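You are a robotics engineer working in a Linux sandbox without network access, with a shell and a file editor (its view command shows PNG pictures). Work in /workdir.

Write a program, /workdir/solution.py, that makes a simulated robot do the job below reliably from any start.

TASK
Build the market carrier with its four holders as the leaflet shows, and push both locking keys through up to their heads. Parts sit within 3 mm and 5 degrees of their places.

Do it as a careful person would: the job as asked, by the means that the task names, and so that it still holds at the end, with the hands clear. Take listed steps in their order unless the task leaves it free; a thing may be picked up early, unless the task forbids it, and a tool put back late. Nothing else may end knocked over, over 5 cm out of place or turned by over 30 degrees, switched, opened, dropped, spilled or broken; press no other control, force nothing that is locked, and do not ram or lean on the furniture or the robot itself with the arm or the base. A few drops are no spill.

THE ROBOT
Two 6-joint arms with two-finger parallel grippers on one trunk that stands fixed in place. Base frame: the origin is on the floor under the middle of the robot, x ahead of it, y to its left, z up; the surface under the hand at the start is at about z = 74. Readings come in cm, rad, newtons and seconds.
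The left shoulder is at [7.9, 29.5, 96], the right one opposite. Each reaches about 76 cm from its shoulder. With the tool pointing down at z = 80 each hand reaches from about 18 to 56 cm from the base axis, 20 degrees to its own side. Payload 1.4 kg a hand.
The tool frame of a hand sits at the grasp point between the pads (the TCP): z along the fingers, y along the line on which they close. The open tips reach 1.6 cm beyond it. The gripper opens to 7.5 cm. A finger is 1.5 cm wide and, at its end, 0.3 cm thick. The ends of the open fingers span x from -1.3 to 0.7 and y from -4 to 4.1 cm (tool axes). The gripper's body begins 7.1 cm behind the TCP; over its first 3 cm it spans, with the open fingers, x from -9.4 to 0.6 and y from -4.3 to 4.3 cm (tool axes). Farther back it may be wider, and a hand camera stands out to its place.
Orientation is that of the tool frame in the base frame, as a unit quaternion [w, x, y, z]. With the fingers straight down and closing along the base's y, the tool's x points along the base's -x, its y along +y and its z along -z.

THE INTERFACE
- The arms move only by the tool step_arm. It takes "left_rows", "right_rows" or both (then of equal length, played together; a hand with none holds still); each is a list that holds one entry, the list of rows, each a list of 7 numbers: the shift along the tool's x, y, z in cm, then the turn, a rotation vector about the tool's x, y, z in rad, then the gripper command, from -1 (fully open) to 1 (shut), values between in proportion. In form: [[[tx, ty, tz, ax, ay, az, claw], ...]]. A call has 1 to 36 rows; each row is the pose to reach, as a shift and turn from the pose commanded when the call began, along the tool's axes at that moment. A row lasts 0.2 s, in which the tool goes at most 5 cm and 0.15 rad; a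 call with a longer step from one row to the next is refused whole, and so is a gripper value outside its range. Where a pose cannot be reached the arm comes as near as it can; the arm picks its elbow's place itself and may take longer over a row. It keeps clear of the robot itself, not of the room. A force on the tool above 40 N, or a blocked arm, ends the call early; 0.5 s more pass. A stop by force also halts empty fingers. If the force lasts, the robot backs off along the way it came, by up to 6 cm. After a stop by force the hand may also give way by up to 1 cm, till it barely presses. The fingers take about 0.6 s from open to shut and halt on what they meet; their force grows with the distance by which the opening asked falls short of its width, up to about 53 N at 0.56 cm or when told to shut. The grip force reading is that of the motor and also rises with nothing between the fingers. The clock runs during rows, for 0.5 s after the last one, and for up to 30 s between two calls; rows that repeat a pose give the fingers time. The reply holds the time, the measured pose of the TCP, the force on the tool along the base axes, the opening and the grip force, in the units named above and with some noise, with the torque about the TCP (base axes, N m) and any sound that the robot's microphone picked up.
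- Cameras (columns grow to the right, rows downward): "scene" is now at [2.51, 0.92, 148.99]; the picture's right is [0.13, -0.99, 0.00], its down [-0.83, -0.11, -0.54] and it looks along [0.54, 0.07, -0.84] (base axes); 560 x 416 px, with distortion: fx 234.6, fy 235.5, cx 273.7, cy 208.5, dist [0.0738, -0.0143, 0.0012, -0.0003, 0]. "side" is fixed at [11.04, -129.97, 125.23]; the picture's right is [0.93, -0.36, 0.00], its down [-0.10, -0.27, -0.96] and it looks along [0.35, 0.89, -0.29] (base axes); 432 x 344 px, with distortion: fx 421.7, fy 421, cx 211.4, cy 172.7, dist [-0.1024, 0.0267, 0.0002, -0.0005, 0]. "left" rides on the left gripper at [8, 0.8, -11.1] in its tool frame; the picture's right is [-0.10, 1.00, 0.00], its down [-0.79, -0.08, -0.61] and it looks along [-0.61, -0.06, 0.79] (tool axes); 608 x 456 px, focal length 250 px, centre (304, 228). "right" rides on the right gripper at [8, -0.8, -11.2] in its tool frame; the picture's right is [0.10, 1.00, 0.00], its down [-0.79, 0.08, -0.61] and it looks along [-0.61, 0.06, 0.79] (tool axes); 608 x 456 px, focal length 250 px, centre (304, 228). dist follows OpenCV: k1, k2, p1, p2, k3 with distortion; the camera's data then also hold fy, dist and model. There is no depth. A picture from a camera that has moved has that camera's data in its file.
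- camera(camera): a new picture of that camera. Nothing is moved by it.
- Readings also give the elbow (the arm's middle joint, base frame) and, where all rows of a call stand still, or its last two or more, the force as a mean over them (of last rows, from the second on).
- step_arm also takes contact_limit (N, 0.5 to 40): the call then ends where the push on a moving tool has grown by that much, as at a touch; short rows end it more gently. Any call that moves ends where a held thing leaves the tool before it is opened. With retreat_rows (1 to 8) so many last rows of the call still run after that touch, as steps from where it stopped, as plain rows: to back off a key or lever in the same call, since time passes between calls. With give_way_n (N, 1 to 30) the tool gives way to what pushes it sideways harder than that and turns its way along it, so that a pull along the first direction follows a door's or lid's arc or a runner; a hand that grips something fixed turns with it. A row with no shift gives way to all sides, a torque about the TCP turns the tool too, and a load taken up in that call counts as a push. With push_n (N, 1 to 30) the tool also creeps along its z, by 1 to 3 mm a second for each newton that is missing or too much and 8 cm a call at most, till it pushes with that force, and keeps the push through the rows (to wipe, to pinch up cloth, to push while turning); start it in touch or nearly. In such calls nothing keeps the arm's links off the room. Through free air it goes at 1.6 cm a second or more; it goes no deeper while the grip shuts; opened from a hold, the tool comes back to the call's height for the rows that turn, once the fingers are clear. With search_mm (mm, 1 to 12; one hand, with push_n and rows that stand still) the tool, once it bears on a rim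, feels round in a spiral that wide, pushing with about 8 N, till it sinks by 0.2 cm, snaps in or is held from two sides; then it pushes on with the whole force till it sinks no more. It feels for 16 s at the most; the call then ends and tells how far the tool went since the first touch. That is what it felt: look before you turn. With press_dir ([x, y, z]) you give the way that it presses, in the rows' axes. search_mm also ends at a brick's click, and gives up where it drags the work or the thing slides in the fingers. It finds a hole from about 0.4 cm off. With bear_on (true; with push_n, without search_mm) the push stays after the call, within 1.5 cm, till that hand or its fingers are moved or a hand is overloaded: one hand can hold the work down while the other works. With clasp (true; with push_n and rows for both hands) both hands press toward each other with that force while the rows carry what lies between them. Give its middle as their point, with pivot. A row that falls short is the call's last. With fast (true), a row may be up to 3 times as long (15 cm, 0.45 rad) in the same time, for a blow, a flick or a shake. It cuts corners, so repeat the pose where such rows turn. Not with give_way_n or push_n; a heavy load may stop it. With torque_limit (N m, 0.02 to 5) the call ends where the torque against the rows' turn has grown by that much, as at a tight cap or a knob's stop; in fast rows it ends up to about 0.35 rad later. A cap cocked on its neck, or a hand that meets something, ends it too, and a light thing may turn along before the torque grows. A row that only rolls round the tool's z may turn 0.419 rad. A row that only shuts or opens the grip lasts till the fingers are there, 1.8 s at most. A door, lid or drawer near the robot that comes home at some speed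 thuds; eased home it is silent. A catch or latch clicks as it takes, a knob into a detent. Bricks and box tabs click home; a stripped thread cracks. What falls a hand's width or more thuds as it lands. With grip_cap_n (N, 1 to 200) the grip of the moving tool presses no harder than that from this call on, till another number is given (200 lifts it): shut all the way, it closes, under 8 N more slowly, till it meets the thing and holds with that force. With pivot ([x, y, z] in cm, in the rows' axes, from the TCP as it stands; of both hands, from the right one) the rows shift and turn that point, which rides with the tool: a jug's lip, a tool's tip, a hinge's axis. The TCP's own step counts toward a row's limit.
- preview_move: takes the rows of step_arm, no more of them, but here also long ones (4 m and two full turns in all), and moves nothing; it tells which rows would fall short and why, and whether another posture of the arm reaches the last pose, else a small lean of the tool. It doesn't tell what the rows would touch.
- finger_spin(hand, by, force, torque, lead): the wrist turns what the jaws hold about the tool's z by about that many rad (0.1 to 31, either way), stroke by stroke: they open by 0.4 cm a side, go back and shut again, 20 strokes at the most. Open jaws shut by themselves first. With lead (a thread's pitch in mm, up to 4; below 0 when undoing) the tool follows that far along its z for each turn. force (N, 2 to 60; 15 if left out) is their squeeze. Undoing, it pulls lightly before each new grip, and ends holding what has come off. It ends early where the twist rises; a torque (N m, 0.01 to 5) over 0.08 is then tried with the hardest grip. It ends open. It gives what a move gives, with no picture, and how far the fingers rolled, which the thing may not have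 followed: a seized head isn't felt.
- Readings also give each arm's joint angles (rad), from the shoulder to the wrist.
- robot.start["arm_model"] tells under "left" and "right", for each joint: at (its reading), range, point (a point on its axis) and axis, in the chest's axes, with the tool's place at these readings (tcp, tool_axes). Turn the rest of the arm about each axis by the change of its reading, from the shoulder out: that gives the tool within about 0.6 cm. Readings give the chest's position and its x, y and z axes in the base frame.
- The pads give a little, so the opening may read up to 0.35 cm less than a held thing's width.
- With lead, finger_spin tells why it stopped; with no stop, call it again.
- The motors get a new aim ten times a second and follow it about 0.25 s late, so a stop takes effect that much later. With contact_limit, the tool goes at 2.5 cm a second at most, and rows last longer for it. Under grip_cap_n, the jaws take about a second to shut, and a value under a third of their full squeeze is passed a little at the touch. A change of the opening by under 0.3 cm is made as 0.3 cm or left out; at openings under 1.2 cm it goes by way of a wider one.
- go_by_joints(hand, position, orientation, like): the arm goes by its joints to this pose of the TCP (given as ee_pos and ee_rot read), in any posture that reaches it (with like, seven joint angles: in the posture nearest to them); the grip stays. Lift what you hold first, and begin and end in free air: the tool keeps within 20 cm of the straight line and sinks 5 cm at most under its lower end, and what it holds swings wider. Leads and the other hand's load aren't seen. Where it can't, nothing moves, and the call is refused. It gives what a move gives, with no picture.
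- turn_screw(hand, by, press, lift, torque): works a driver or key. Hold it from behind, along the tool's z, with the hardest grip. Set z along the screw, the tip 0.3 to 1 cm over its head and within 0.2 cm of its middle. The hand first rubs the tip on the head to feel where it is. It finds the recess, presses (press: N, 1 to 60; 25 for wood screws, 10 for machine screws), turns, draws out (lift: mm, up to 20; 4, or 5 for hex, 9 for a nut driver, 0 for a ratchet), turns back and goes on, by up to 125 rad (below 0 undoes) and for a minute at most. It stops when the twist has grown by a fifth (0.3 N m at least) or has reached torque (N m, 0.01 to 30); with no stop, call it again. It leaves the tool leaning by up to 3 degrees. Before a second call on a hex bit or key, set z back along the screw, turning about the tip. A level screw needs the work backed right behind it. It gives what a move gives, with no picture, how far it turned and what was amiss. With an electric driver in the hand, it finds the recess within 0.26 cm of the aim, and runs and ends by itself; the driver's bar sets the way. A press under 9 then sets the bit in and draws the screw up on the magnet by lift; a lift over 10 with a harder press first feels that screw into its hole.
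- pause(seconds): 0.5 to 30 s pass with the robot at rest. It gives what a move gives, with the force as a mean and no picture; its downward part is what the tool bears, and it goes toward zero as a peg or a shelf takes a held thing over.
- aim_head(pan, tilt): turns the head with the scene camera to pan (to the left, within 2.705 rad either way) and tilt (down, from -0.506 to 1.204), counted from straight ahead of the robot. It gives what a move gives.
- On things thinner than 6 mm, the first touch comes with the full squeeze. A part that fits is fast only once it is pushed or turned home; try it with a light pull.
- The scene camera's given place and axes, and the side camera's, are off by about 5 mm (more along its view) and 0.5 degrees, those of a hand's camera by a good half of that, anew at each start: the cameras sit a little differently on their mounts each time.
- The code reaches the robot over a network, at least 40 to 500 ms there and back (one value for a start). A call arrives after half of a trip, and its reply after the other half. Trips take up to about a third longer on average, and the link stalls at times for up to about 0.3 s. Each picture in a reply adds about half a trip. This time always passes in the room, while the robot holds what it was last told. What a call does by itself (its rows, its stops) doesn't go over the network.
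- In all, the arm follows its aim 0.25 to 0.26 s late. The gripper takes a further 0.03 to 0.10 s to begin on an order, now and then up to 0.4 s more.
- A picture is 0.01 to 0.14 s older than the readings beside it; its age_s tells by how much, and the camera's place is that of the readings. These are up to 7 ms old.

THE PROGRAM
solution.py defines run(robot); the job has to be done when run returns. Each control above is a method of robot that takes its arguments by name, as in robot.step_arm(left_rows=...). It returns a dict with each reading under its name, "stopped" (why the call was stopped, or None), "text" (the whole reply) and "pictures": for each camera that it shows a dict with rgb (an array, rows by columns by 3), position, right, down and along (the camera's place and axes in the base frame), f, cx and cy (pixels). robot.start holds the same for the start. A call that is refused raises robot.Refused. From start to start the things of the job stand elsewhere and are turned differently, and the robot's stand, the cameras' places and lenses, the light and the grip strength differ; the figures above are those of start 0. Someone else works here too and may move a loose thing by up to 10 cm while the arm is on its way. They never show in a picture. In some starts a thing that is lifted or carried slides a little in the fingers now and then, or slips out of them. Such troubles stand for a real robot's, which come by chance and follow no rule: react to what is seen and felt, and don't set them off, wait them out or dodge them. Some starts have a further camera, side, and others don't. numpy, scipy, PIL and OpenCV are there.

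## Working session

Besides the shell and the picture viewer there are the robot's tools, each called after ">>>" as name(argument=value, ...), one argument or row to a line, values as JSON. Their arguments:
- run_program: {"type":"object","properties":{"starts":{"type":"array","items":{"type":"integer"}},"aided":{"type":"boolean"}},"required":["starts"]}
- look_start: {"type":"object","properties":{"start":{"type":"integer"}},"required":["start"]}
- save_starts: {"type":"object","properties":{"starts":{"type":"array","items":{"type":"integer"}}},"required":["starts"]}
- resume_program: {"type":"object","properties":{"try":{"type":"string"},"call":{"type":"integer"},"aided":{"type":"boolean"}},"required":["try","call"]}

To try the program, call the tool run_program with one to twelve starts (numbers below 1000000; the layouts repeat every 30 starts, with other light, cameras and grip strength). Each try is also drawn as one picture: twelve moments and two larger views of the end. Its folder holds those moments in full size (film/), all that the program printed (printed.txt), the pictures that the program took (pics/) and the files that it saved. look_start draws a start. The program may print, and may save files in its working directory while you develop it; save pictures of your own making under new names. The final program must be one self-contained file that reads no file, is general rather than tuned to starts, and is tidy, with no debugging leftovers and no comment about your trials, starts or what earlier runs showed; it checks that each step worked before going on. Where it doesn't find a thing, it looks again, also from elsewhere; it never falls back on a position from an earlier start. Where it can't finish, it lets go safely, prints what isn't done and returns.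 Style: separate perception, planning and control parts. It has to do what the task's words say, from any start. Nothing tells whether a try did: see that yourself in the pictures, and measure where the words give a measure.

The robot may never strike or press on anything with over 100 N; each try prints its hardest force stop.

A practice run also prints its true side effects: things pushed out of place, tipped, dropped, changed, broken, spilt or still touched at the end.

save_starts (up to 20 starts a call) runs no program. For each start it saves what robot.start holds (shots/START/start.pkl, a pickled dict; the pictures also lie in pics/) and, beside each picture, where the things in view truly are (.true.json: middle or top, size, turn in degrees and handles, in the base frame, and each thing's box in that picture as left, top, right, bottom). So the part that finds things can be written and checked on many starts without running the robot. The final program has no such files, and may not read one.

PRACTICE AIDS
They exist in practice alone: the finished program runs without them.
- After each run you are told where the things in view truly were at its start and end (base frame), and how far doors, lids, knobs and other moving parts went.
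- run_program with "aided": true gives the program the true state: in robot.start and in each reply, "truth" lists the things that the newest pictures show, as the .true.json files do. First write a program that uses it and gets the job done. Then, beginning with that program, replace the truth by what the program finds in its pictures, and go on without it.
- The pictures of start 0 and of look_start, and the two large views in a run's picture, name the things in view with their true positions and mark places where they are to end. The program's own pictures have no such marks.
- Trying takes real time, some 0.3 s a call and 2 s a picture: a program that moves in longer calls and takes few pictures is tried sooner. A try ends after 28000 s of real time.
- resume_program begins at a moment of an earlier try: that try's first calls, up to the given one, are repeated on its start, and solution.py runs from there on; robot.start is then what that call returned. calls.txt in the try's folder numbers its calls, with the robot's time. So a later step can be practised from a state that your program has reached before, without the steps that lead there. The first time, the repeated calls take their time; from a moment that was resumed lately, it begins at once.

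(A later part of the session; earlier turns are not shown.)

View /workdir/runs/039_start108/film.png

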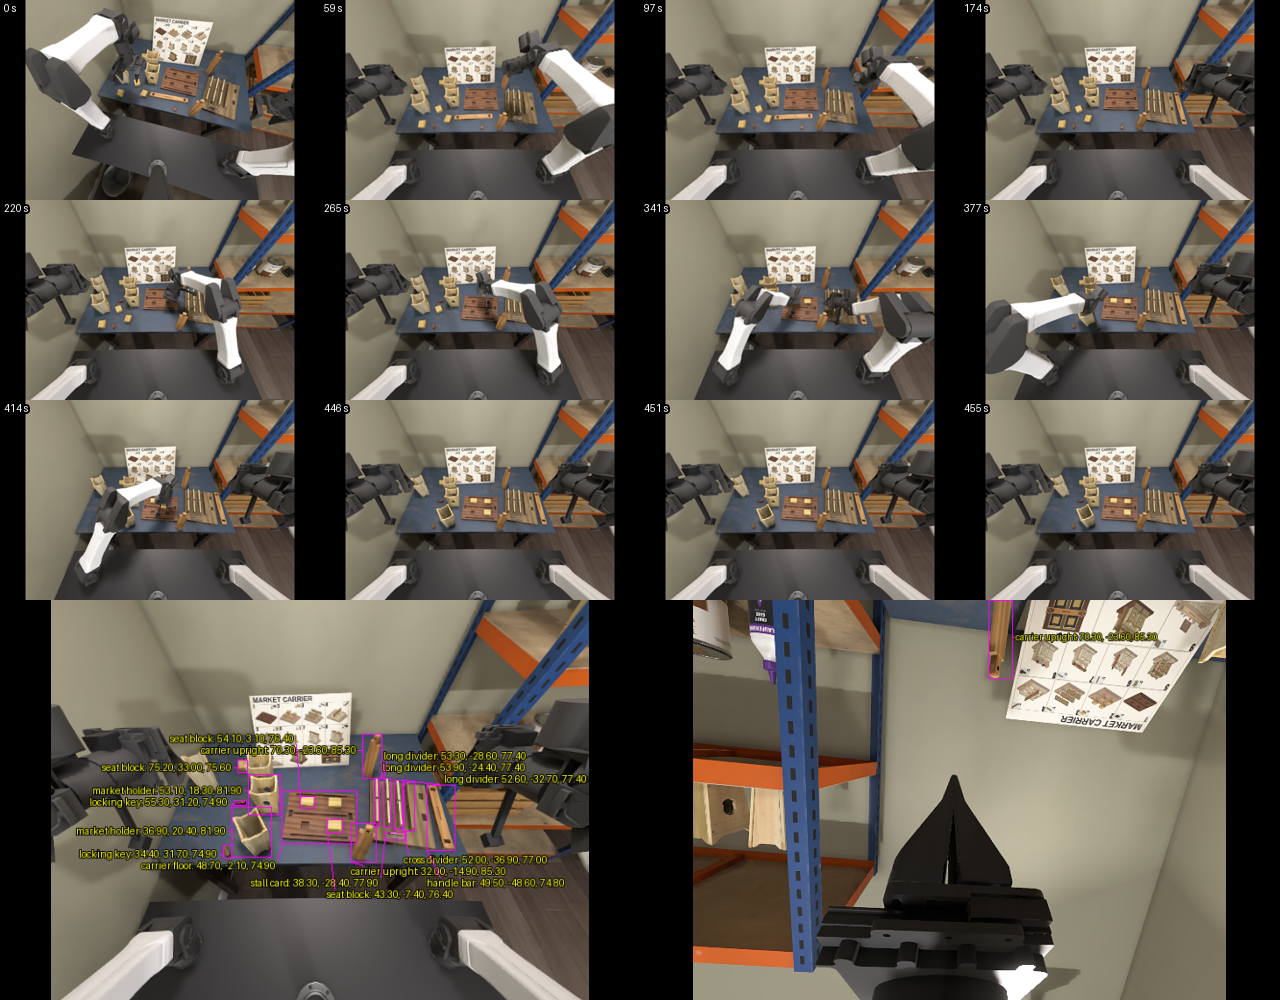

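```bash
cd /workdir && cat src/e1_grasps.py && cat src/e2_planner.py
```

```text
# ======================================================================================
# Planning: ways to hold the parts
# ======================================================================================

X_AXIS, Y_AXIS = np.eye(3)[:2]
WINDOW_PINCH = 3.15
FINGER_EDGES = {side: finger.creases(0.3)[0] for side, finger in FINGER_SOLIDS.items()}


def rolled(point, direction, count=24):
    """Tool poses all round a pinch with this point between the pads and this closing direction."""
    y = unit(direction)
    x = unit(np.cross(y, X_AXIS if abs(y[2]) > 0.9 else UP))
    return pose(np.c_[x, y, np.cross(x, y)], point) @ turn(1, np.arange(count) * 2 * np.pi / count) @ shift(*-PAD_MIDDLE)


def finger_gaps(shape, tools, gap):
    """For each tool pose, how far the fingers and how far the palm stay from the shape."""
    spheres = hand_spheres(gap)[::2]
    gaps = shape.distance(apply(tools, spheres[:, :3]).reshape(-1, 3)).reshape(len(tools), -1) - spheres[:, 3]
    return gaps[:, :-len(PALM) // 2].min(1), gaps[:, -len(PALM) // 2:].min(1)


def edges_clear(shape, tool, gap):
    """Whether also the fingers' sharp edges stay off the shape."""
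    return all(shape.distance(apply(tool @ shift(y=side * gap / 2), edges)).min() > 0 for side, edges in FINGER_EDGES.items())


def pinched(shape, pinches):
    """Yields (tool, width, cost) for pinches given as (point between the pads, closing direction, width, cost)."""
    for (point, direction, width, cost), way in itertools.product(pinches, (-1, 1)):
        tools = rolled(point, way * direction)
        fingers, palm = finger_gaps(shape, tools, width + 0.3)
        yield from ((tool, width, cost) for tool in tools[(fingers > 0.05) & (palm > 0.8)] if edges_clear(shape, tool, width + 1))


@functools.cache
def over_shaft(middle, width):
    """Tool poses in a key's frame that close along it, as low as its shaft can still pass under a finger."""
    shaft, out = Solid([cuboid((0, 6), both(0.4), (0, 0.8)), cuboid(both(9), both(1.7), (-1.6, 0.1))]), []
    for tool in np.vstack([rolled((middle, 0, 1.4), way * X_AXIS) for way in (-1, 1)]):
        raised = turn(2, np.zeros(30), np.outer(np.arange(30) * 0.04, UP)) @ tool
        fingers, palm = finger_gaps(shaft, raised, width)
        clear = (fingers > 0.3) & (palm > 0.8)
        if clear.any() and tool[2, 2] < -0.1:
            out.append(raised[clear.argmax()])
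    return np.array(out)


def through_window():
    """Tool poses in a holder's frame with one finger in its window and the other round its corner."""
    for (i, j), way in itertools.product(CORNERS, (-1, 1)):
        tools = rolled((i * 2.6, j * 3.2, 8.4), way * X_AXIS, 72)
        yield from tools[(j * tools[:, 1, 2] < -0.4) & (finger_gaps(HOLDER, tools, WINDOW_PINCH + 1.5)[0] > 0.05)]


def shallow(shape, entries):
    """Those of the grasps that would reach into the table under the fallen part, drawn up till they don't.

    On a flat part they are also drawn up as far as they still hold, since it may lie tilted.
    """
    out = {}
    for rest, twin, (tool, width, cost) in itertools.product(shape.rests[1:], shape.twins, entries):
        T, top = rest @ twin @ tool, apply(rest, shape.corners)[:, 2].max()
        heights = apply(T, FINGER[:, :3])[:, 2] - FINGER[:, 3]
        tips = heights.min()
        if abs(T[2, 1]) < 0.1 and T[2, 2] < -0.4 and top > 0.6 and FINGER[heights.argmin(), 2] > 0:
            for height in (0.2, top - 0.65)[:1 + (1 < top < 2)]:
                tool = inverse(rest @ twin) @ shift(z=height - tips) @ T
                if height > tips:
                    out.setdefault(tuple(tool.round(2).ravel()), (tool, width, cost + 1 + 3 * height - tips))
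    return list(out.values())


class Grasps:
    """Tool poses in a part's frame, with the width that the fingers meet and a cost for each."""

    def __init__(self, entries):
        self.poses, self.widths, self.costs = map(np.array, zip(*entries))


def holder_pinches():
    """On one wall at its top or bottom edge, or round the foot near one end."""
    out = []
    spots = [(along, 13.2) for along in (-1.8, -0.7, 0, 0.7, 1.8)] + [(-1.8, 13.8), (1.8, 13.8), (0, 2.6)]
    for axis, side, (along, z) in itertools.product((0, 1), (-1, 1), spots):
        point, normal = np.array([along, along, z]), np.array([0, 0, -(0.081, 0.061)[axis]])
        point[axis], normal[axis] = side * (holder_half(z)[axis] - 0.355), side
        out.append((point, normal, 0.71, 0.15 * along ** 2 + min(abs(z - 13.2), 1)))
    return out + [((x, 0, z), Y_AXIS, 2 * holder_half(z)[1], 1 + z / 3) for x in (-2.8, 2.8) for z in (2.5, 4)]


@functools.cache
def grasps(shape):
    entries = list(pinched(shape, {
        FLOOR: [((i * SEAT_U, j * 8.67, 2.0), Y_AXIS, 4.26, 0) for i, j in CORNERS],
        BLOCK: [((0, 0, z), axis, width, cost + 2 * (z - 2.1)) for z in (2.1, 2.45)
                for axis, width, cost in ((Y_AXIS, 4.4, 0), (X_AXIS, 5.3, 0.1))] + [((0, 0, 1.6), UP, 3.2, 1)],
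        LONG: [((k * x, 0, z), Y_AXIS, 0.75, 0.1 * x + cost) for k in (-1, 1) for x in (1.6, 3, 5, 7, 9)
               for z, cost in ((3.7, 0), (1.2, 0.5))] + [((x, 0, 2.4), UP, 4.8, 1) for x in (-7, -3, 3, 7)],
        CROSS: [((x, 0, z), Y_AXIS, 0.74, 0.1 * abs(x) + cost) for x in (-6.5, -4.5, -2.6, 2.6, 4.5, 6.5)
                for z, cost in ((3.0, 0), (1.0, 0.5))] + [((x, 0, 2.0), UP, 4.0, 1) for x in (-7, -3, 3, 7)],
        HOLDER: holder_pinches(),
        UPRIGHT: [((0, y, z), axis, width, 0.05 * abs(z - 13) + cost) for z in (6, 9, 12, 15, 17.8)
                  for y, axis, width, cost in ((0, Y_AXIS, 4.6, 0), (0, X_AXIS, 1.4, 0), (-1.2, X_AXIS, 1.4, 0.1),
                                               (1.2, X_AXIS, 1.4, 0.1))]
                 + [((0, 0, 20.6), Y_AXIS, 2.0, 0.6), ((0, 0, 20.0), X_AXIS, 1.4, 0.6)],
        BAR: [((x, 0, z), Y_AXIS, 3.4, 0.12 * abs(x) + z - 1.1) for x in np.arange(-8, 9, 2) for z in (1.1, 1.35)]
             + [((x, 0, 0.8), UP, 1.6, 1) for x in (-8, -5, 5, 8)],
        KEY: [((x, 0, z), Y_AXIS, 1.6, z - 1.1) for x in (-1.0, -1.4) for z in (1.1, 1.4)]
             + [((-1.0, 0, 0.9), UP, 1.8, 1), ((1.6, 0, 0.4), Y_AXIS, 0.8, 1.5), ((1.6, 0, 0.4), UP, 0.8, 1.5),
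                ((0.45, 0, 0.9), X_AXIS, 4.8, 1.5)],
        CARD: [((x, 0, z), Y_AXIS, 0.2, 0.2 * abs(x) + 0.2 * (z - 2.8)) for x in (-1.8, 0, 1.8) for z in (2.8, 3.9)],
    }[shape]))
    if shape is KEY:
        entries += [(tool, 1.95, 0.3) for tool in over_shaft(-0.975, 1.95)]
    if shape is HOLDER:
        entries += [(tool, WINDOW_PINCH, 3) for tool in through_window()]
    return Grasps(entries + shallow(shape, entries))
# ======================================================================================
# Planning: where to look from, how to hold a part, and where to put it by
# ======================================================================================

PARKED = np.array([0, -0.6, 1.9, 0.7, np.pi / 2, 0])
TAKING_PLAY, LEAVING_PLAY, LIFT = 1.5, 0.9, 3.5
TWISTS = (0.0, -0.2, 0.2, -0.4, 0.4)
WORKPLACES = (45.0, 47.0), (48.0, 49.0), (49.5, 50.5)


@dataclasses.dataclass
class Hold:
    """How a hand takes a thing: the grasp on the thing's twin, the fingers' gap, and the shift that the hand comes from."""

    thing: Thing
    hand: str
    twin: np.ndarray
    grasp: np.ndarray
    width: float
    gap: float
    cost: float
    coming: np.ndarray
    unseen: bool = False

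    def tool(self, T):
        """The tool's pose for the thing at T."""
        return T @ self.twin @ self.grasp

    @property
    def chosen(self):
        """Marks this grasp among those of the thing."""
        return (grasps(self.thing.shape).poses == self.grasp).all((1, 2))


def opening(width, play):
    return float(np.clip(width + play, 1.3, FULL_GAP))


def stretch(q):
    """A cost that grows as the elbow straightens, where the hand is ever harder to place."""
    return 0.08 / (q[..., 2] - 0.24) ** 3


def twisted(tools, angle):
    """Tool poses turned about the plumb line through their pads."""
    pads = turn(2, np.zeros(tools.shape[:-2]), apply(tools, PAD_MIDDLE))
    return pads @ turn(2, angle) @ inverse(pads) @ tools


def shoved(shape, T, point, step, count, readiness):
    """Poses through which a part that lies at T goes when this point of it is taken so many steps; it turns with that readiness."""
    poses = [T]
    for k in range(count):
        lever = (point + k * step - apply(poses[-1], shape.middle)) * (1, 1, 0)
        spin = readiness * np.cross(lever, step)[2] / (lever @ lever + shape.radius ** 2 / 4)
        poses.append(turn(2, spin, point + (k + 1) * step) @ shift(*-point - k * step) @ poses[-1])
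    return np.array(poses)


def surroundings(middle):
    """The table with this middle, and the walls and the shelf that stand just beyond its edges."""
    (near, right), (far, left) = middle - TABLE_HALF, middle + TABLE_HALF
    return [span(near, far, right, left, 60, TABLE_TOP), span(-40, far + 20, left + 1, left + 20, 0, 200),
            span(far + 1, far + 20, right, left, 0, 200), span(middle[0] - 9, far, right - 30, right - 3, 0, 200)]


def moved_boxes(T, boxes):
    return [(T @ box, half) for box, half in boxes]


def timed(space, path, short=0.0):
    """Postures along the path till so short of its end, one to a row: slow at the ends, at corners and where it is tight."""
    q = np.vstack([path[0]] + [between(a, b, 0.5)[1:] for a, b in zip(path, path[1:])])
    q = q[:max(2, np.flatnonzero(travel(q, q[-1]) >= short).max(initial=0) + 1)]
    along = np.r_[0, np.cumsum(travel(q[:-1], q[1:]))]
    speed = np.interp(along, along[::4], np.clip(0.7 + 1.2 * space.gaps(q[::4]), 1.0, 5.0))
    for corner in path:
        speed[travel(q, corner).argmin()] = 1.5
    speed[[0, -1]] = 1.0
    speed = np.sqrt((speed ** 2 + 2.0 * np.abs(along[:, None] - along)).min(1))
    time = np.r_[0, np.cumsum(np.diff(along) / speed[1:])]
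    rows = np.linspace(0, time[-1], int(time[-1]) + 2)[1:]
    return np.transpose([np.interp(rows, time, column) for column in q.T])


class Planner:
    def __init__(self, scene, lenses):
        self.scene, self.lenses, self.rng = scene, lenses, np.random.default_rng(2)
        self.room = [span(14, 110, -70, 70, 60, TABLE_TOP), span(0, 110, 48, 70, 0, 200), span(35, 110, -70, -49, 0, 200)]
        self.unexplored = [span(14, 110, -70, 70, 60, 100.5)]
        self.supposed, self.ignored = [], []
        self.shunned = {hand: [] for hand in SIDE}

    @contextlib.contextmanager
    def supposing(self, boxes=(), without=()):
        """Plan as if these boxes were there, and these things were not."""
        before = self.supposed, self.ignored
        self.supposed, self.ignored = [*before[0], *boxes], [*before[1], *without]
        try:
            yield
        finally:
            self.supposed, self.ignored = before

    def boxes(self, without=()):
        """The room, and the things that aren't in a hand or left out."""
        things = [t for t in self.scene.known() if t not in (*without, *self.ignored) and t.parent not in SIDE]
        return self.room + self.unexplored + self.supposed + [
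            box for thing in things for box in moved_boxes(self.scene.pose(thing), thing.shape.boxes)]

    def space(self, hand, gap, without=(), other_q=None):
        """The room for one arm and its load, with the other arm as it stands or at other_q."""
        other = OTHER[hand]
        links = self.scene.arms[other].links(self.scene.postures[other][0] if other_q is None else other_q)
        robot = TRUNK + [box for link, boxes in zip(links, LIMB_BOXES) for box in moved_boxes(link, boxes)]
        load, beside = self.scene.held(hand), self.scene.held(other)
        if beside is not None and beside not in without:
            robot += moved_boxes(links[3] @ beside.local, beside.shape.boxes)
        spheres = load and np.c_[apply(load.local, load.shape.spheres[:, :3]), load.shape.spheres[:, 3]]
        return Space(self.scene.arms[hand], self.boxes(without), robot, gap, spheres)

    def viewpoints(self, hand, target, side, distance, scatter, strictness=4.0, around=0.0):
        """Clear postures whose camera sees the target and so far around it from about that side, the best first."""
        count, model = 1500, self.scene.arms[hand]
        sides = unit(unit(side) + scatter * self.rng.normal(size=(count, 3)))
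        distances = distance * self.rng.uniform(0.85, 1.3, count)
        rays = unit(self.rng.uniform((-0.45, -0.55, 1), (0.45, -0.25 + around / 60, 1), (count, 3)))
        aiming = unit(rays - sides) * np.pi
        cameras = (from_vector(np.c_[target + sides * distances[:, None], aiming])
                   @ from_vector(np.c_[0 * rays, rays * self.rng.uniform(-np.pi, np.pi, (count, 1))]))
        q = model.solve(cameras @ inverse(model.seat()))
        margins = limit_margin(q)
        costs = strictness * (1 - sides @ unit(side)) + distances / distance - np.minimum(margins, 0.4)
        patch = np.array(list(itertools.product((-1, -0.4, 0.4, 1), (-1, -0.4, 0.4, 1), (0, 0.8))))
        x, y, deep = np.moveaxis(apply(inverse(cameras), target + around * patch), -1, 0)
        costs -= 3 * ((np.abs(x) < 1.15 * deep) & (np.abs(y) < 0.87 * deep) & (y < 1.1 * np.abs(x) - 0.12 * deep)).mean(1)
        chosen = np.flatnonzero(margins > 0.12)
        chosen = chosen[np.argsort(costs[chosen])[:300]]
        if not len(chosen):
            return q[:0]
        gaps = self.space(hand, self.scene.postures[hand][2]).gaps(q[chosen], 2.5)
        costs = costs[chosen] - 0.3 * gaps + travel(q[chosen], self.scene.postures[hand][0]) / 300
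        return q[chosen[np.argsort(costs)[gaps[np.argsort(costs)] > 1.5]]]

    def rate(self, hand, thing, poses, play, wanted=None, twist=0.0):
        """The cost of each grasp for taking the thing through these poses, with the fingers opened by play at the first."""
        options = grasps(thing.shape)
        costs = np.full(len(options.costs), np.inf)
        if wanted is not None and not wanted.any():
            return costs
        tools = twisted(np.array(poses)[:, None] @ options.poses, twist)
        tools[:, [] if wanted is None else ~wanted] = np.nan
        q = self.scene.arms[hand].solve(tools)
        margins = limit_margin(q).min(0)
        usable = margins > 0.08
        for width in np.unique(options.widths[usable]):
            chosen = np.flatnonzero(usable & (options.widths == width))
            gaps = self.space(hand, opening(width, play), [thing], PARKED).gaps(q[0, chosen], 1.5, False)
            shut = self.space(hand, width, [thing], PARKED)
            for row in q[1:]:
                gaps[gaps > 0.12] = np.minimum(gaps[gaps > 0.12], shut.gaps(row[chosen[gaps > 0.12]], 1.5, False))
            chosen, gaps = chosen[gaps > 0.12], gaps[gaps > 0.12]
            costs[chosen] = 0.15 / gaps + 0.12 / margins[chosen] + stretch(q[:, chosen]).max(0)
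        return costs + 2 * self.failures(hand, tools).max(0)
< truncated lines 284-391 >
...pe.stable[0][2, 2] - spot[2, 2]) ** 2
            hold = self.hold(thing, costs, [spot]) if onward < np.inf else None
            with self.supposing(moved_boxes(spot, thing.shape.boxes), [thing]):
                if hold and harmless():
                    found.append((hold.cost + 1.5 * onward, onward < 5, hold, spot))
        return min(found, key=lambda item: item[0])[2:] if found else None

    def righting(self, thing):
        """A hold and a spot that turn a fallen thing toward upright, or else lay it ready for that; or None."""
        rests = [rest for rest in thing.shape.stable if rest[2, 2] > self.scene.pose(thing)[2, 2] + 0.5]
        spots, costs = self.spots(thing, rests)[:150] if rests else [], grasps(thing.shape).costs
        if not len(spots):
            return None
        give = {hand: costs + np.min([self.leaving(hand, thing, spot, None) for spot in spots], 0) for hand in SIDE}
        return self.by_way_of_table(thing, dict.fromkeys(SIDE, costs), rests=rests) or self.by_way_of_table(thing, give)

    def nearer(self, hold):
        """A spot in a clear line from a far holder at which the hand can take it by a wall, or None."""
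        thing, hand, options, found = hold.thing, hold.hand, grasps(hold.thing.shape), [(np.inf, None)]
        others, here = Obstacles(self.boxes([thing])[1:]), thing.shape.at_rest(self.scene.pose(thing) @ hold.twin)
        for x, y in itertools.product((-6, -9, -12, -15), (-8, -4, 0, 4, 8)):
            track = np.array([shift(k * x, k * y) @ here for k in np.linspace(1, 0, 8)])
            gaps, gap = others.gaps(track, thing.shape.spheres), opening(hold.width, LEAVING_PLAY)
            if gaps.min() > min(gaps[-1], 1.3) - 0.3 and self.retreat(hand, thing, track[0], hold.grasp, gap) is not None:
                onward = (self.taking(hand, thing, track[0], options.widths < 1) + options.costs).min()
                found.append((self.rate(hand, thing, track, LEAVING_PLAY, hold.chosen).min() + onward + np.hypot(x, y) / 20, track[0]))
        return min(found, key=lambda item: item[0])[1]

    def meetings(self, thing, first, take, give):
        """Yields (cost, first, pose, i, j): at the pose the first hand can hold the thing by grasp i, and the other by j."""
        options = grasps(thing.shape)
        pairs = take[:, None] + give
        for j in np.flatnonzero(give < np.inf):
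            gaps = Obstacles(LIMB_BOXES[3]).gaps(inverse(options.poses) @ options.poses[j], hand_spheres(FULL_GAP), 6.0)
            pairs[:, j] += np.where(gaps > 1.5, 6 / np.maximum(gaps, 1), np.inf)
        for _ in range(500 if pairs.min() < np.inf else 0):
            T = pose(Rotation.from_quat(self.rng.normal(size=4)).as_matrix(), self.rng.uniform((33, -12, 90), (50, 12, 112)))
            T = T @ shift(*-thing.shape.middle)
            costs = pairs + self.rate(first, thing, [T], TAKING_PLAY, pairs.min(1) < np.inf)[:, None]
            costs += self.rate(OTHER[first], thing, [T], TAKING_PLAY, costs.min(0) < np.inf)
            if costs.min() < np.inf:
                yield costs.min(), first, T, *np.unravel_index(costs.argmin(), costs.shape)

    def by_way_of_air(self, thing, goal, give):
        """A hold, and a pose at which the other hand takes the thing over with a hold that suits the goal; or None."""
        take, options = self.any_taking(thing), grasps(thing.shape)
        meetings = [m for hand in take or () for m in self.meetings(thing, hand, take[hand].min(0), give[OTHER[hand]])]
        for cost, first, T, i, j in sorted(meetings, key=lambda meeting: meeting[0])[:60]:
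            chosen = {first: i, OTHER[first]: j}
            q = {hand: self.scene.arms[hand].solve(T @ options.poses[k]) for hand, k in chosen.items()}
            gaps = {hand: opening(options.widths[k], 2 * TAKING_PLAY) for hand, k in chosen.items()}
            if (Obstacles(self.boxes([thing]) + TRUNK).gaps(T[None], thing.shape.spheres)[0] < 3
                    or min(self.space(hand, gaps[hand], [thing], q[OTHER[hand]]).gaps(q[hand])[0] for hand in SIDE) < 1):
                continue
            leaving, coming = (self.retreat(hand, thing, T, options.poses[k], gaps[hand], 0.0, q[OTHER[hand]])
                               for hand, k in chosen.items())
            hold = self.hold(thing, {first: np.where(np.arange(len(options.costs)) == i, take[first], np.inf)}, [])
            last = self.retreat(OTHER[first], thing, goal, options.poses[j], opening(options.widths[j], LEAVING_PLAY))
            if all(found is not None for found in (leaving, coming, hold, last)):
                return hold, T, Hold(thing, OTHER[first], EYE, options.poses[j], options.widths[j], gaps[OTHER[first]], cost, coming)
        return None

    def beside(self, space, thing):
        """Poses of the shut hand in this space with its fingertips close to a lying thing."""
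        shape, T, rng = thing.shape, self.scene.pose(thing), self.rng
        points = rng.uniform(shape.low - 1.5, shape.high + 1.5, (20000, 3))
        points = apply(T, points[np.abs(shape.distance(points) - 1) < 0.5])
        headings = np.arctan2(points[:, 1] - 30 * space.model.side, points[:, 0] - 6) + rng.uniform(-0.6, 0.6, len(points))
        tools = (turn(2, headings, points) @ turn(1, np.pi - rng.uniform(0, 1.1, len(points)))
                 @ turn(2, rng.uniform(-1.7, 1.7, len(points))) @ shift(*-PAD_MIDDLE))
        tools[:, 2, 3] += np.maximum(TABLE_TOP + 0.55 - apply(tools, FINGER[:, :3])[..., 2].min(1), 0)
        tools = tools[limit_margin(space.model.solve(tools)) > 0.1]
        tools = tools[space.gaps(space.model.solve(tools), 1.5) > 0.2]
        return tools[np.abs(finger_gaps(shape, inverse(T) @ tools, 0)[0] - 0.6) < 0.3] if len(tools) else tools

    def facing(self, thing, tools, step):
        """Those of the tools beside a thing that meet it squarely with this step, and too low to tip it."""
        shape, T = thing.shape, self.scene.pose(thing)
        corners, aside = apply(T, shape.corners), 0.3 * np.cross(step, UP)
        ways = 0 * step, 0.4 * step + aside, 0.4 * step - aside, 0.4 * step + 0.1 * UP, 0.4 * step + 0.6 * UP
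        gaps = np.array([finger_gaps(shape, inverse(T) @ shift(*way) @ tools, 0)[0] for way in ways])
        low = apply(tools, PAD_MIDDLE)[:, 2] - corners[:, 2].min() < max(3.5, 0.45 * np.ptp(corners @ step))
        barely, well = (low & (gaps[1:end].max(0) < gaps[0] - 0.2) for end in (4, 5))
        return tools[well if well.sum() >= 10 else barely]

    def shoves(self, hand, thing):
        """Yields (hold, way, ends): a hold beside a lying thing, a way to shove it along, and poses at which it may end."""
        shape, T, space = thing.shape, self.scene.pose(thing), self.space(hand, 0, [thing], PARKED)
        others = Obstacles(self.boxes([t for t in self.scene.known() if thing in (t, t.parent)])[1:])
        close = self.beside(space, thing)
        steps = [apply(turn(2, back + askew), unit(axis * (1, 1, 0)))
                 for axis in T[:3, :3].T if abs(axis[2]) < 0.72 for back in (0, np.pi) for askew in (-0.35, 0, 0.35)]
        for step in steps if len(close) else ():
            tools = self.facing(thing, close, step)[:40]
            q = space.model.solve(np.array([shift(*k * step) @ tools for k in range(15)]))
            rooms = np.minimum.accumulate([space.gaps(row, 1.5) for row in q])
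            for i in np.argsort((rooms < 0.2).sum(0), kind="stable")[:8]:
                tool, coming = tools[i], self.retreat(hand, thing, T, inverse(T) @ tools[i], 0)
                for count in (2, 4, 7, 10, 13) if coming is not None else ():
                    poses = np.array([shoved(shape, T, apply(tool, PAD_MIDDLE) + step, step, count, k) for k in (1, 0.6)])
                    room = min(rooms[count + 1, i], space.gaps(space.model.solve(coming @ shift(*count * step) @ tool))[0])
                    gaps = others.gaps(poses[0], shape.spheres)
                    if room < 0.2 or gaps.min() < min(gaps[0], 0.8) - 0.6 or not self.over_table(apply(poses[:, -1], shape.middle)):
                        break
                    cost = 0.3 / room + 0.12 / limit_margin(q[:count + 2, i]).min() + stretch(q[:count + 2, i]).max()
                    flat = np.array([shape.at_rest(end) for end in poses[:, -1]])
                    ends = np.where(others.gaps(flat, shape.spheres)[:, None, None] > -0.5, flat, poses[:, -1])
                    yield Hold(thing, hand, EYE, inverse(T) @ tool, 0, 0, cost, coming), (count + 0.5) * step, ends

    def hindrance(self, thing, moved, T):
        """How hard the thing would be to take with the moved one at T. Where there is no way, how hemmed in and far off it is."""
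        now, moved.local = moved.local, T
        cost = min(self.taking(hand, thing, thing.local).min() for hand in SIDE)
        points = apply(thing.local, thing.shape.spheres[:, :3])
        gaps = Obstacles(self.boxes([thing])[1:] + TRUNK).gaps(turn(2, np.zeros(len(points)), points), np.zeros((1, 4)))
        moved.local = now
        far = np.abs(np.hypot(points[:, 0] - 6, np.abs(points[:, 1]) - 30) - 35)
        return min(cost, 8) - gaps.mean() / 2 + np.maximum(far - 12, 0).mean() / 5

    def over_table(self, points):
        table, half = self.room[0]
        return (np.abs(points - table[:3, 3]) < half - 4)[..., :2].all()

    def resting_place(self, hold):
        """A spot at which the hand can put down what it holds, if possible so that it can be taken again."""
        thing, hand, slid, found = hold.thing, hold.hand, inverse(hold.grasp @ hold.thing.local), []
        for rests in (thing.shape.stable, thing.shape.rests):
            for spot in self.spots(thing, rests)[:600]:
                cost, gap = self.leaving(hand, thing, spot @ slid, hold.chosen).min(), opening(hold.width, LEAVING_PLAY)
                if cost < np.inf and self.retreat(hand, thing, spot @ slid, hold.grasp, gap) is not None:
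                    found.append((cost + 2 * (spot[2, 2] < 0.9), spot))
                if len(found) >= 12:
                    break
            if found:
                return min(found, key=lambda item: item[0])[1]
        raise Trouble(f"there is no place to put the {thing.name} down")

    def landing(self, thing):
        """About where a thing that has left a hand comes down."""
        fall = np.array([shift(z=-depth) for depth in np.arange(0, 60, 0.5)]) @ self.scene.pose(thing)
        return fall[(Obstacles(self.boxes([thing])).gaps(fall, thing.shape.spheres) < 0).argmax()]

    def track(self, floor, goal):
        """Boxes that the floor passes through when it slides to the goal."""
        return [box for T in blend(self.scene.pose(floor), goal, np.linspace(0, 1, 5)) for box in moved_boxes(T, FLOOR.boxes)]

    def touched_by(self, boxes, things, margin):
        obstacles = Obstacles(boxes)
        return [t for t in things if obstacles.gaps(self.scene.pose(t)[None], t.shape.spheres)[0] < margin]

    def workplaces(self, floor):
        """Poses of the floor at which the arms reach all of its seats: the best, and some that leave more room before it."""
        here, others = self.scene.pose(floor), [t for t in self.scene.known() if t.parent is None and t is not floor]

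        def cost(goal):
            in_way = self.touched_by(self.track(floor, goal), others, 1.5)
            return sum(100 if t.shape is RACK else 1 for t in in_way) + 0.3 * (goal[0, 3] + abs(goal[1, 3]) / 3)

        for nearest, farthest in WORKPLACES:
            if here[0, 3] > farthest + 1:
                yield min((shift(x - here[0, 3], y) @ here for x in np.linspace(nearest, farthest, 3)
                           for y in np.arange(-2, 3) * 0.15 * (here[0, 3] - x)), key=cost)

    def squeeze(self, key, T, gap):
        """A hold on a started key and its tenon, as on a key that is home at T, with the fingers open by this gap."""
        tools, ranked = over_shaft(-0.275, SQUEEZE_WIDTH), []
        spaces = {hand: self.space(hand, gap, [key], PARKED) for hand in SIDE}
        for hand in SIDE:
            space = spaces[hand]
            q = space.model.solve(T @ tools)
            gaps = space.gaps(q, 1.5)
            ranked += [(0.15 / gaps[i] + 0.12 / limit_margin(q[i]) + 0.5 * abs(tools[i, 1, 2]), hand, i)
                       for i in np.flatnonzero((gaps > 0.12) & (limit_margin(q) > 0.08))]
        for cost, hand, i in sorted(ranked):
            for direction in (UP, -(T @ tools[i])[:3, 2]):
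                way = np.array([shift(*direction * far) @ T @ tools[i] for far in (1, 2, 3)])
                if spaces[hand].gaps(spaces[hand].model.solve(way), 1.5).min() > 0.12:
                    return Hold(key, hand, inverse(self.scene.pose(key)) @ T, tools[i], SQUEEZE_WIDTH, gap, cost, shift(*direction * 3))
        raise Trouble(f"no way to squeeze the {key.name} home")

    def ranked_ways(self, hold, seat, T):
        """The ways into the seat at T that are in reach, the roomiest first."""
        space, rated = self.space(hold.hand, hold.width, [hold.thing], PARKED), []
        for way in seat.ways():
            q = space.model.solve(T @ np.array([stop.pose for stop in way]) @ inverse(hold.thing.local))
            room, margin = space.gaps(q, 1.0, False).min(), limit_margin(q).min()
            if margin > 0.04 and room > -0.5:
                rated.append((min(room, 5 * margin), way))
        if not rated:
            raise Trouble(f"the {hold.thing.name}'s seat is out of reach")
        return [way for _, way in sorted(rated, key=lambda item: -item[0])]

    def lookouts(self, hold, T, others):
        """Postures from which the free hand sees the held thing at T well and from another side, the best first.

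        They also leave room for holding it at the other poses.
        """
        scene, thing, hand = self.scene, hold.thing, OTHER[hold.hand]
        working = scene.arms[hold.hand].solve(T @ inverse(thing.local))
        target = apply(T, thing.shape.middle * (1, 1, 0.6))
        other_side = unit(apply(T @ inverse(thing.local), scene.arms[hold.hand].seat()[:3, 3]) - target)
        for distance in (19 + 0.5 * thing.shape.radius, 34):
            views = self.viewpoints(hand, target, (-0.5, 0.6 * SIDE[hand], 0.7), distance, 0.55, 0.0)
            for q in (working, *scene.arms[hold.hand].solve(np.array(others) @ inverse(thing.local))):
                views = views[self.space(hand, 0, [], q).gaps(views) > 3.0]
            if len(views):
                break
        merits = []
        for q in views[:25]:
            picture = self.lenses[hand]
            picture.postures = {hand: (q, 0.0, 0.0), hold.hand: (working, 0.0, hold.width)}
            screens = scene.screens(picture)
            seen = [len(scene.sight(picture, t, screens)) for t in (thing, scene.things[0])]
            side = unit(scene.camera(picture)[:3, 3] - target)
            merits.append(seen[0] * min(seen[1] + 20, 120) * np.linalg.norm(np.cross(side, other_side)))
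        return views[np.argsort(merits)[::-1]]
```

```bash
cd /workdir && sed -n 140,275p src/e2_planner.py
```

```text
        gaps = self.space(hand, self.scene.postures[hand][2]).gaps(q[chosen], 2.5)
        costs = costs[chosen] - 0.3 * gaps + travel(q[chosen], self.scene.postures[hand][0]) / 300
        return q[chosen[np.argsort(costs)[gaps[np.argsort(costs)] > 1.5]]]

    def rate(self, hand, thing, poses, play, wanted=None, twist=0.0):
        """The cost of each grasp for taking the thing through these poses, with the fingers opened by play at the first."""
        options = grasps(thing.shape)
        costs = np.full(len(options.costs), np.inf)
        if wanted is not None and not wanted.any():
            return costs
        tools = twisted(np.array(poses)[:, None] @ options.poses, twist)
        tools[:, [] if wanted is None else ~wanted] = np.nan
        q = self.scene.arms[hand].solve(tools)
        margins = limit_margin(q).min(0)
        usable = margins > 0.08
        for width in np.unique(options.widths[usable]):
            chosen = np.flatnonzero(usable & (options.widths == width))
            gaps = self.space(hand, opening(width, play), [thing], PARKED).gaps(q[0, chosen], 1.5, False)
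            shut = self.space(hand, width, [thing], PARKED)
            for row in q[1:]:
                gaps[gaps > 0.12] = np.minimum(gaps[gaps > 0.12], shut.gaps(row[chosen[gaps > 0.12]], 1.5, False))
            chosen, gaps = chosen[gaps > 0.12], gaps[gaps > 0.12]
            costs[chosen] = 0.15 / gaps + 0.12 / margins[chosen] + stretch(q[:, chosen]).max(0)
        return costs + 2 * self.failures(hand, tools).max(0)

    def failures(self, hand, tools):
        """How often the hand has failed at about each of these poses."""
        return sum((np.abs((tools - T) / (0.3, 0.3, 0.3, 3.5)).max((-2, -1)) < 1 for T in self.shunned[hand]), np.zeros(tools.shape[:-2]))

    def retreat(self, hand, thing, T, grasp, gap, twist=0.0, other_q=PARKED):
        """A straight shift that takes the open hand clear of the thing at T, or None."""
        tool, model = T @ grasp, self.scene.arms[hand]
        space, spheres = self.space(hand, gap, [thing], other_q), hand_spheres(gap)
        own = Obstacles(moved_boxes(T, thing.shape.boxes))
        back, up = -tool[:3, 2], unit(UP - tool[:3, 1] * tool[2, 1])
        tool = twisted(tool, twist)
        for direction in (back, unit(back + up), up):
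            shifts = turn(2, np.zeros(20), np.outer(np.arange(1, 21) * 0.5, direction))
            around = space.gaps(model.solve(shifts @ tool), 1.5, False)
            free = np.flatnonzero(np.minimum(own.gaps(shifts @ tool, spheres), around + 0.3) > 1.0)
            if len(free) and around[:free[0]].min(initial=1) > 0.1:
                passing = apply(inverse(T) @ shifts[:free[0] + 1] @ tool, spheres[:, :3])
                if all((thing.shape.distance(points) - spheres[:, 3]).min() > 0.05 for points in passing):
                    return shifts[free[0]]
        return None

    def taking(self, hand, thing, T, wanted=None, twists=TWISTS[:1]):
        """Costs of the grasps (columns) for lifting the thing from T, for each twist and twin (rows).

        With a twist the fingers come askew, and turn the thing into line as they shut.
        """
        return np.array([10 * abs(twist) + self.rate(hand, thing, [T @ twin, shift(z=LIFT) @ T @ twin],
                                                     TAKING_PLAY + 6 * abs(twist), wanted, twist)
                         for twist in twists for twin in thing.shape.twins])

    def any_taking(self, thing, askew=True):
        """Costs {hand: table} for lifting the thing from where it is, askew only if there is no other way; or None."""
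        for twists in (TWISTS[:1], TWISTS)[:1 + askew]:
            costs = {hand: self.taking(hand, thing, self.scene.pose(thing), None, twists) + grasps(thing.shape).costs for hand in SIDE}
            if self.hold(thing, costs, []):
                return costs
        return None

    def giving(self, hand, thing, seat, T):
        """Costs of the grasps for fitting the thing into the seat at T."""
        options = grasps(thing.shape)
        costs = options.costs + self.rate(hand, thing, [T @ seat.last, T @ seat.mouth, T @ seat.approach], LEAVING_PLAY)
        starts = T @ np.array([way[0].pose for way in seat.ways()])[:, None] @ options.poses[costs < np.inf]
        barred = (limit_margin(self.scene.arms[hand].solve(starts)) < 0.08).mean(0)
        costs[costs < np.inf] += np.where(barred < 1, barred, np.inf)
        return costs

    def hold(self, thing, costs, goals):
        """The cheapest of the grasps {hand: costs} that the hand can come to and go from, or None."""
        options, T = grasps(thing.shape), self.scene.pose(thing)
        ranked = sorted((cost, hand, *index) for hand, table in costs.items()
                        for index, cost in np.ndenumerate(table) if cost < np.inf)
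        for cost, hand, row, i in ranked[:25]:
            twist, twin = list(itertools.product(TWISTS, thing.shape.twins))[row]
            grasp, width = options.poses[i], options.widths[i]
            gap = opening(width, TAKING_PLAY + 6 * abs(twist))
            coming = self.retreat(hand, thing, T @ twin, grasp, gap, twist)
            if coming is not None and self.failures(hand, T @ twin @ grasp) < 3 and all(
                    self.retreat(hand, thing, goal, grasp, opening(width, LEAVING_PLAY)) is not None for goal in goals):
                twin = inverse(T) @ twisted(T @ twin @ grasp, twist) @ inverse(grasp)
                return Hold(thing, hand, twin, grasp, width, gap, cost, coming)
        return None

    def direct(self, thing, T, give):
        """A hold that takes the thing from where it is to T by one of the given grasps, or None."""
        here = self.scene.pose(thing)
        return self.hold(thing, {hand: costs + self.taking(hand, thing, here, costs < np.inf)
                                 for hand, costs in give.items()}, [T])

    def can_take(self, thing, askew=True):
        return self.any_taking(thing, askew) is not None

    def spots(self, thing, rests):
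        """Poses at which the thing could rest on the table, well clear of all else; many lie square to the robot."""
        count, shape = 8000, thing.shape
        places = np.c_[self.rng.uniform((23, -50), (58, 50), (count, 2)), np.full(count, TABLE_TOP)]
        headings = self.rng.integers(4, size=count) * np.pi / 2 + self.rng.normal(size=count) * self.rng.choice((0.05, 1), count)
        poses = turn(2, headings, places) @ self.rng.choice([rest @ twin for rest in rests for twin in shape.twins], count)
        table, half = self.room[0]
        corners = (apply(poses, cuboid(*np.c_[shape.low, shape.high])) - table[:3, 3])[..., :2]
        poses[:, :2, 3] += np.maximum(1 - half[:2] - corners.min(1), 0) + np.minimum(half[:2] - 1 - corners.max(1), 0)
        gaps = Obstacles(self.boxes([thing])[1:]).gaps(poses, shape.spheres, 3.0)
        return poses[np.argsort(-gaps, kind="stable")[:(gaps > 1.3).sum()]]

    def leaving(self, hand, thing, spot, wanted):
        """Costs of the wanted grasps for putting the thing down at the spot."""
        return self.rate(hand, thing, [spot, shift(z=LIFT) @ spot], LEAVING_PLAY, wanted)

    def by_way_of_table(self, thing, give, reserved=(), harmless=lambda: True, rests=None):
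        """A hold, and a spot from which one of the given grasps can take the thing on; or None.

        The spot lies outside the reserved boxes, and harmless() is true with the thing there.
        """
        take, found = self.any_taking(thing), []
        if take is None:
            return None
        with self.supposing(reserved):
            spots = np.vstack([self.spots(thing, rests or thing.shape.stable)[:800] for _ in range(5)])
        for tried, spot in enumerate(spots):
            if sum(ready for _, ready, *_ in found) >= 8 or len(found) >= (60 if tried < 800 else 2):
                break
            costs = {hand: table + self.leaving(hand, thing, spot, table.min(0) < np.inf) for hand, table in take.items()}
            if min(table.min() for table in costs.values()) == np.inf:
                continue
            with self.supposing(reserved):
                onward = min((table + self.taking(hand, thing, spot, table < np.inf)).min() for hand, table in give.items())
            onward += 2 * (thing.shape.stable[0][2, 2] - spot[2, 2]) ** 2
            hold = self.hold(thing, costs, [spot]) if onward < np.inf else None
            with self.supposing(moved_boxes(spot, thing.shape.boxes), [thing]):
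                if hold and harmless():
                    found.append((hold.cost + 1.5 * onward, onward < 5, hold, spot))
```

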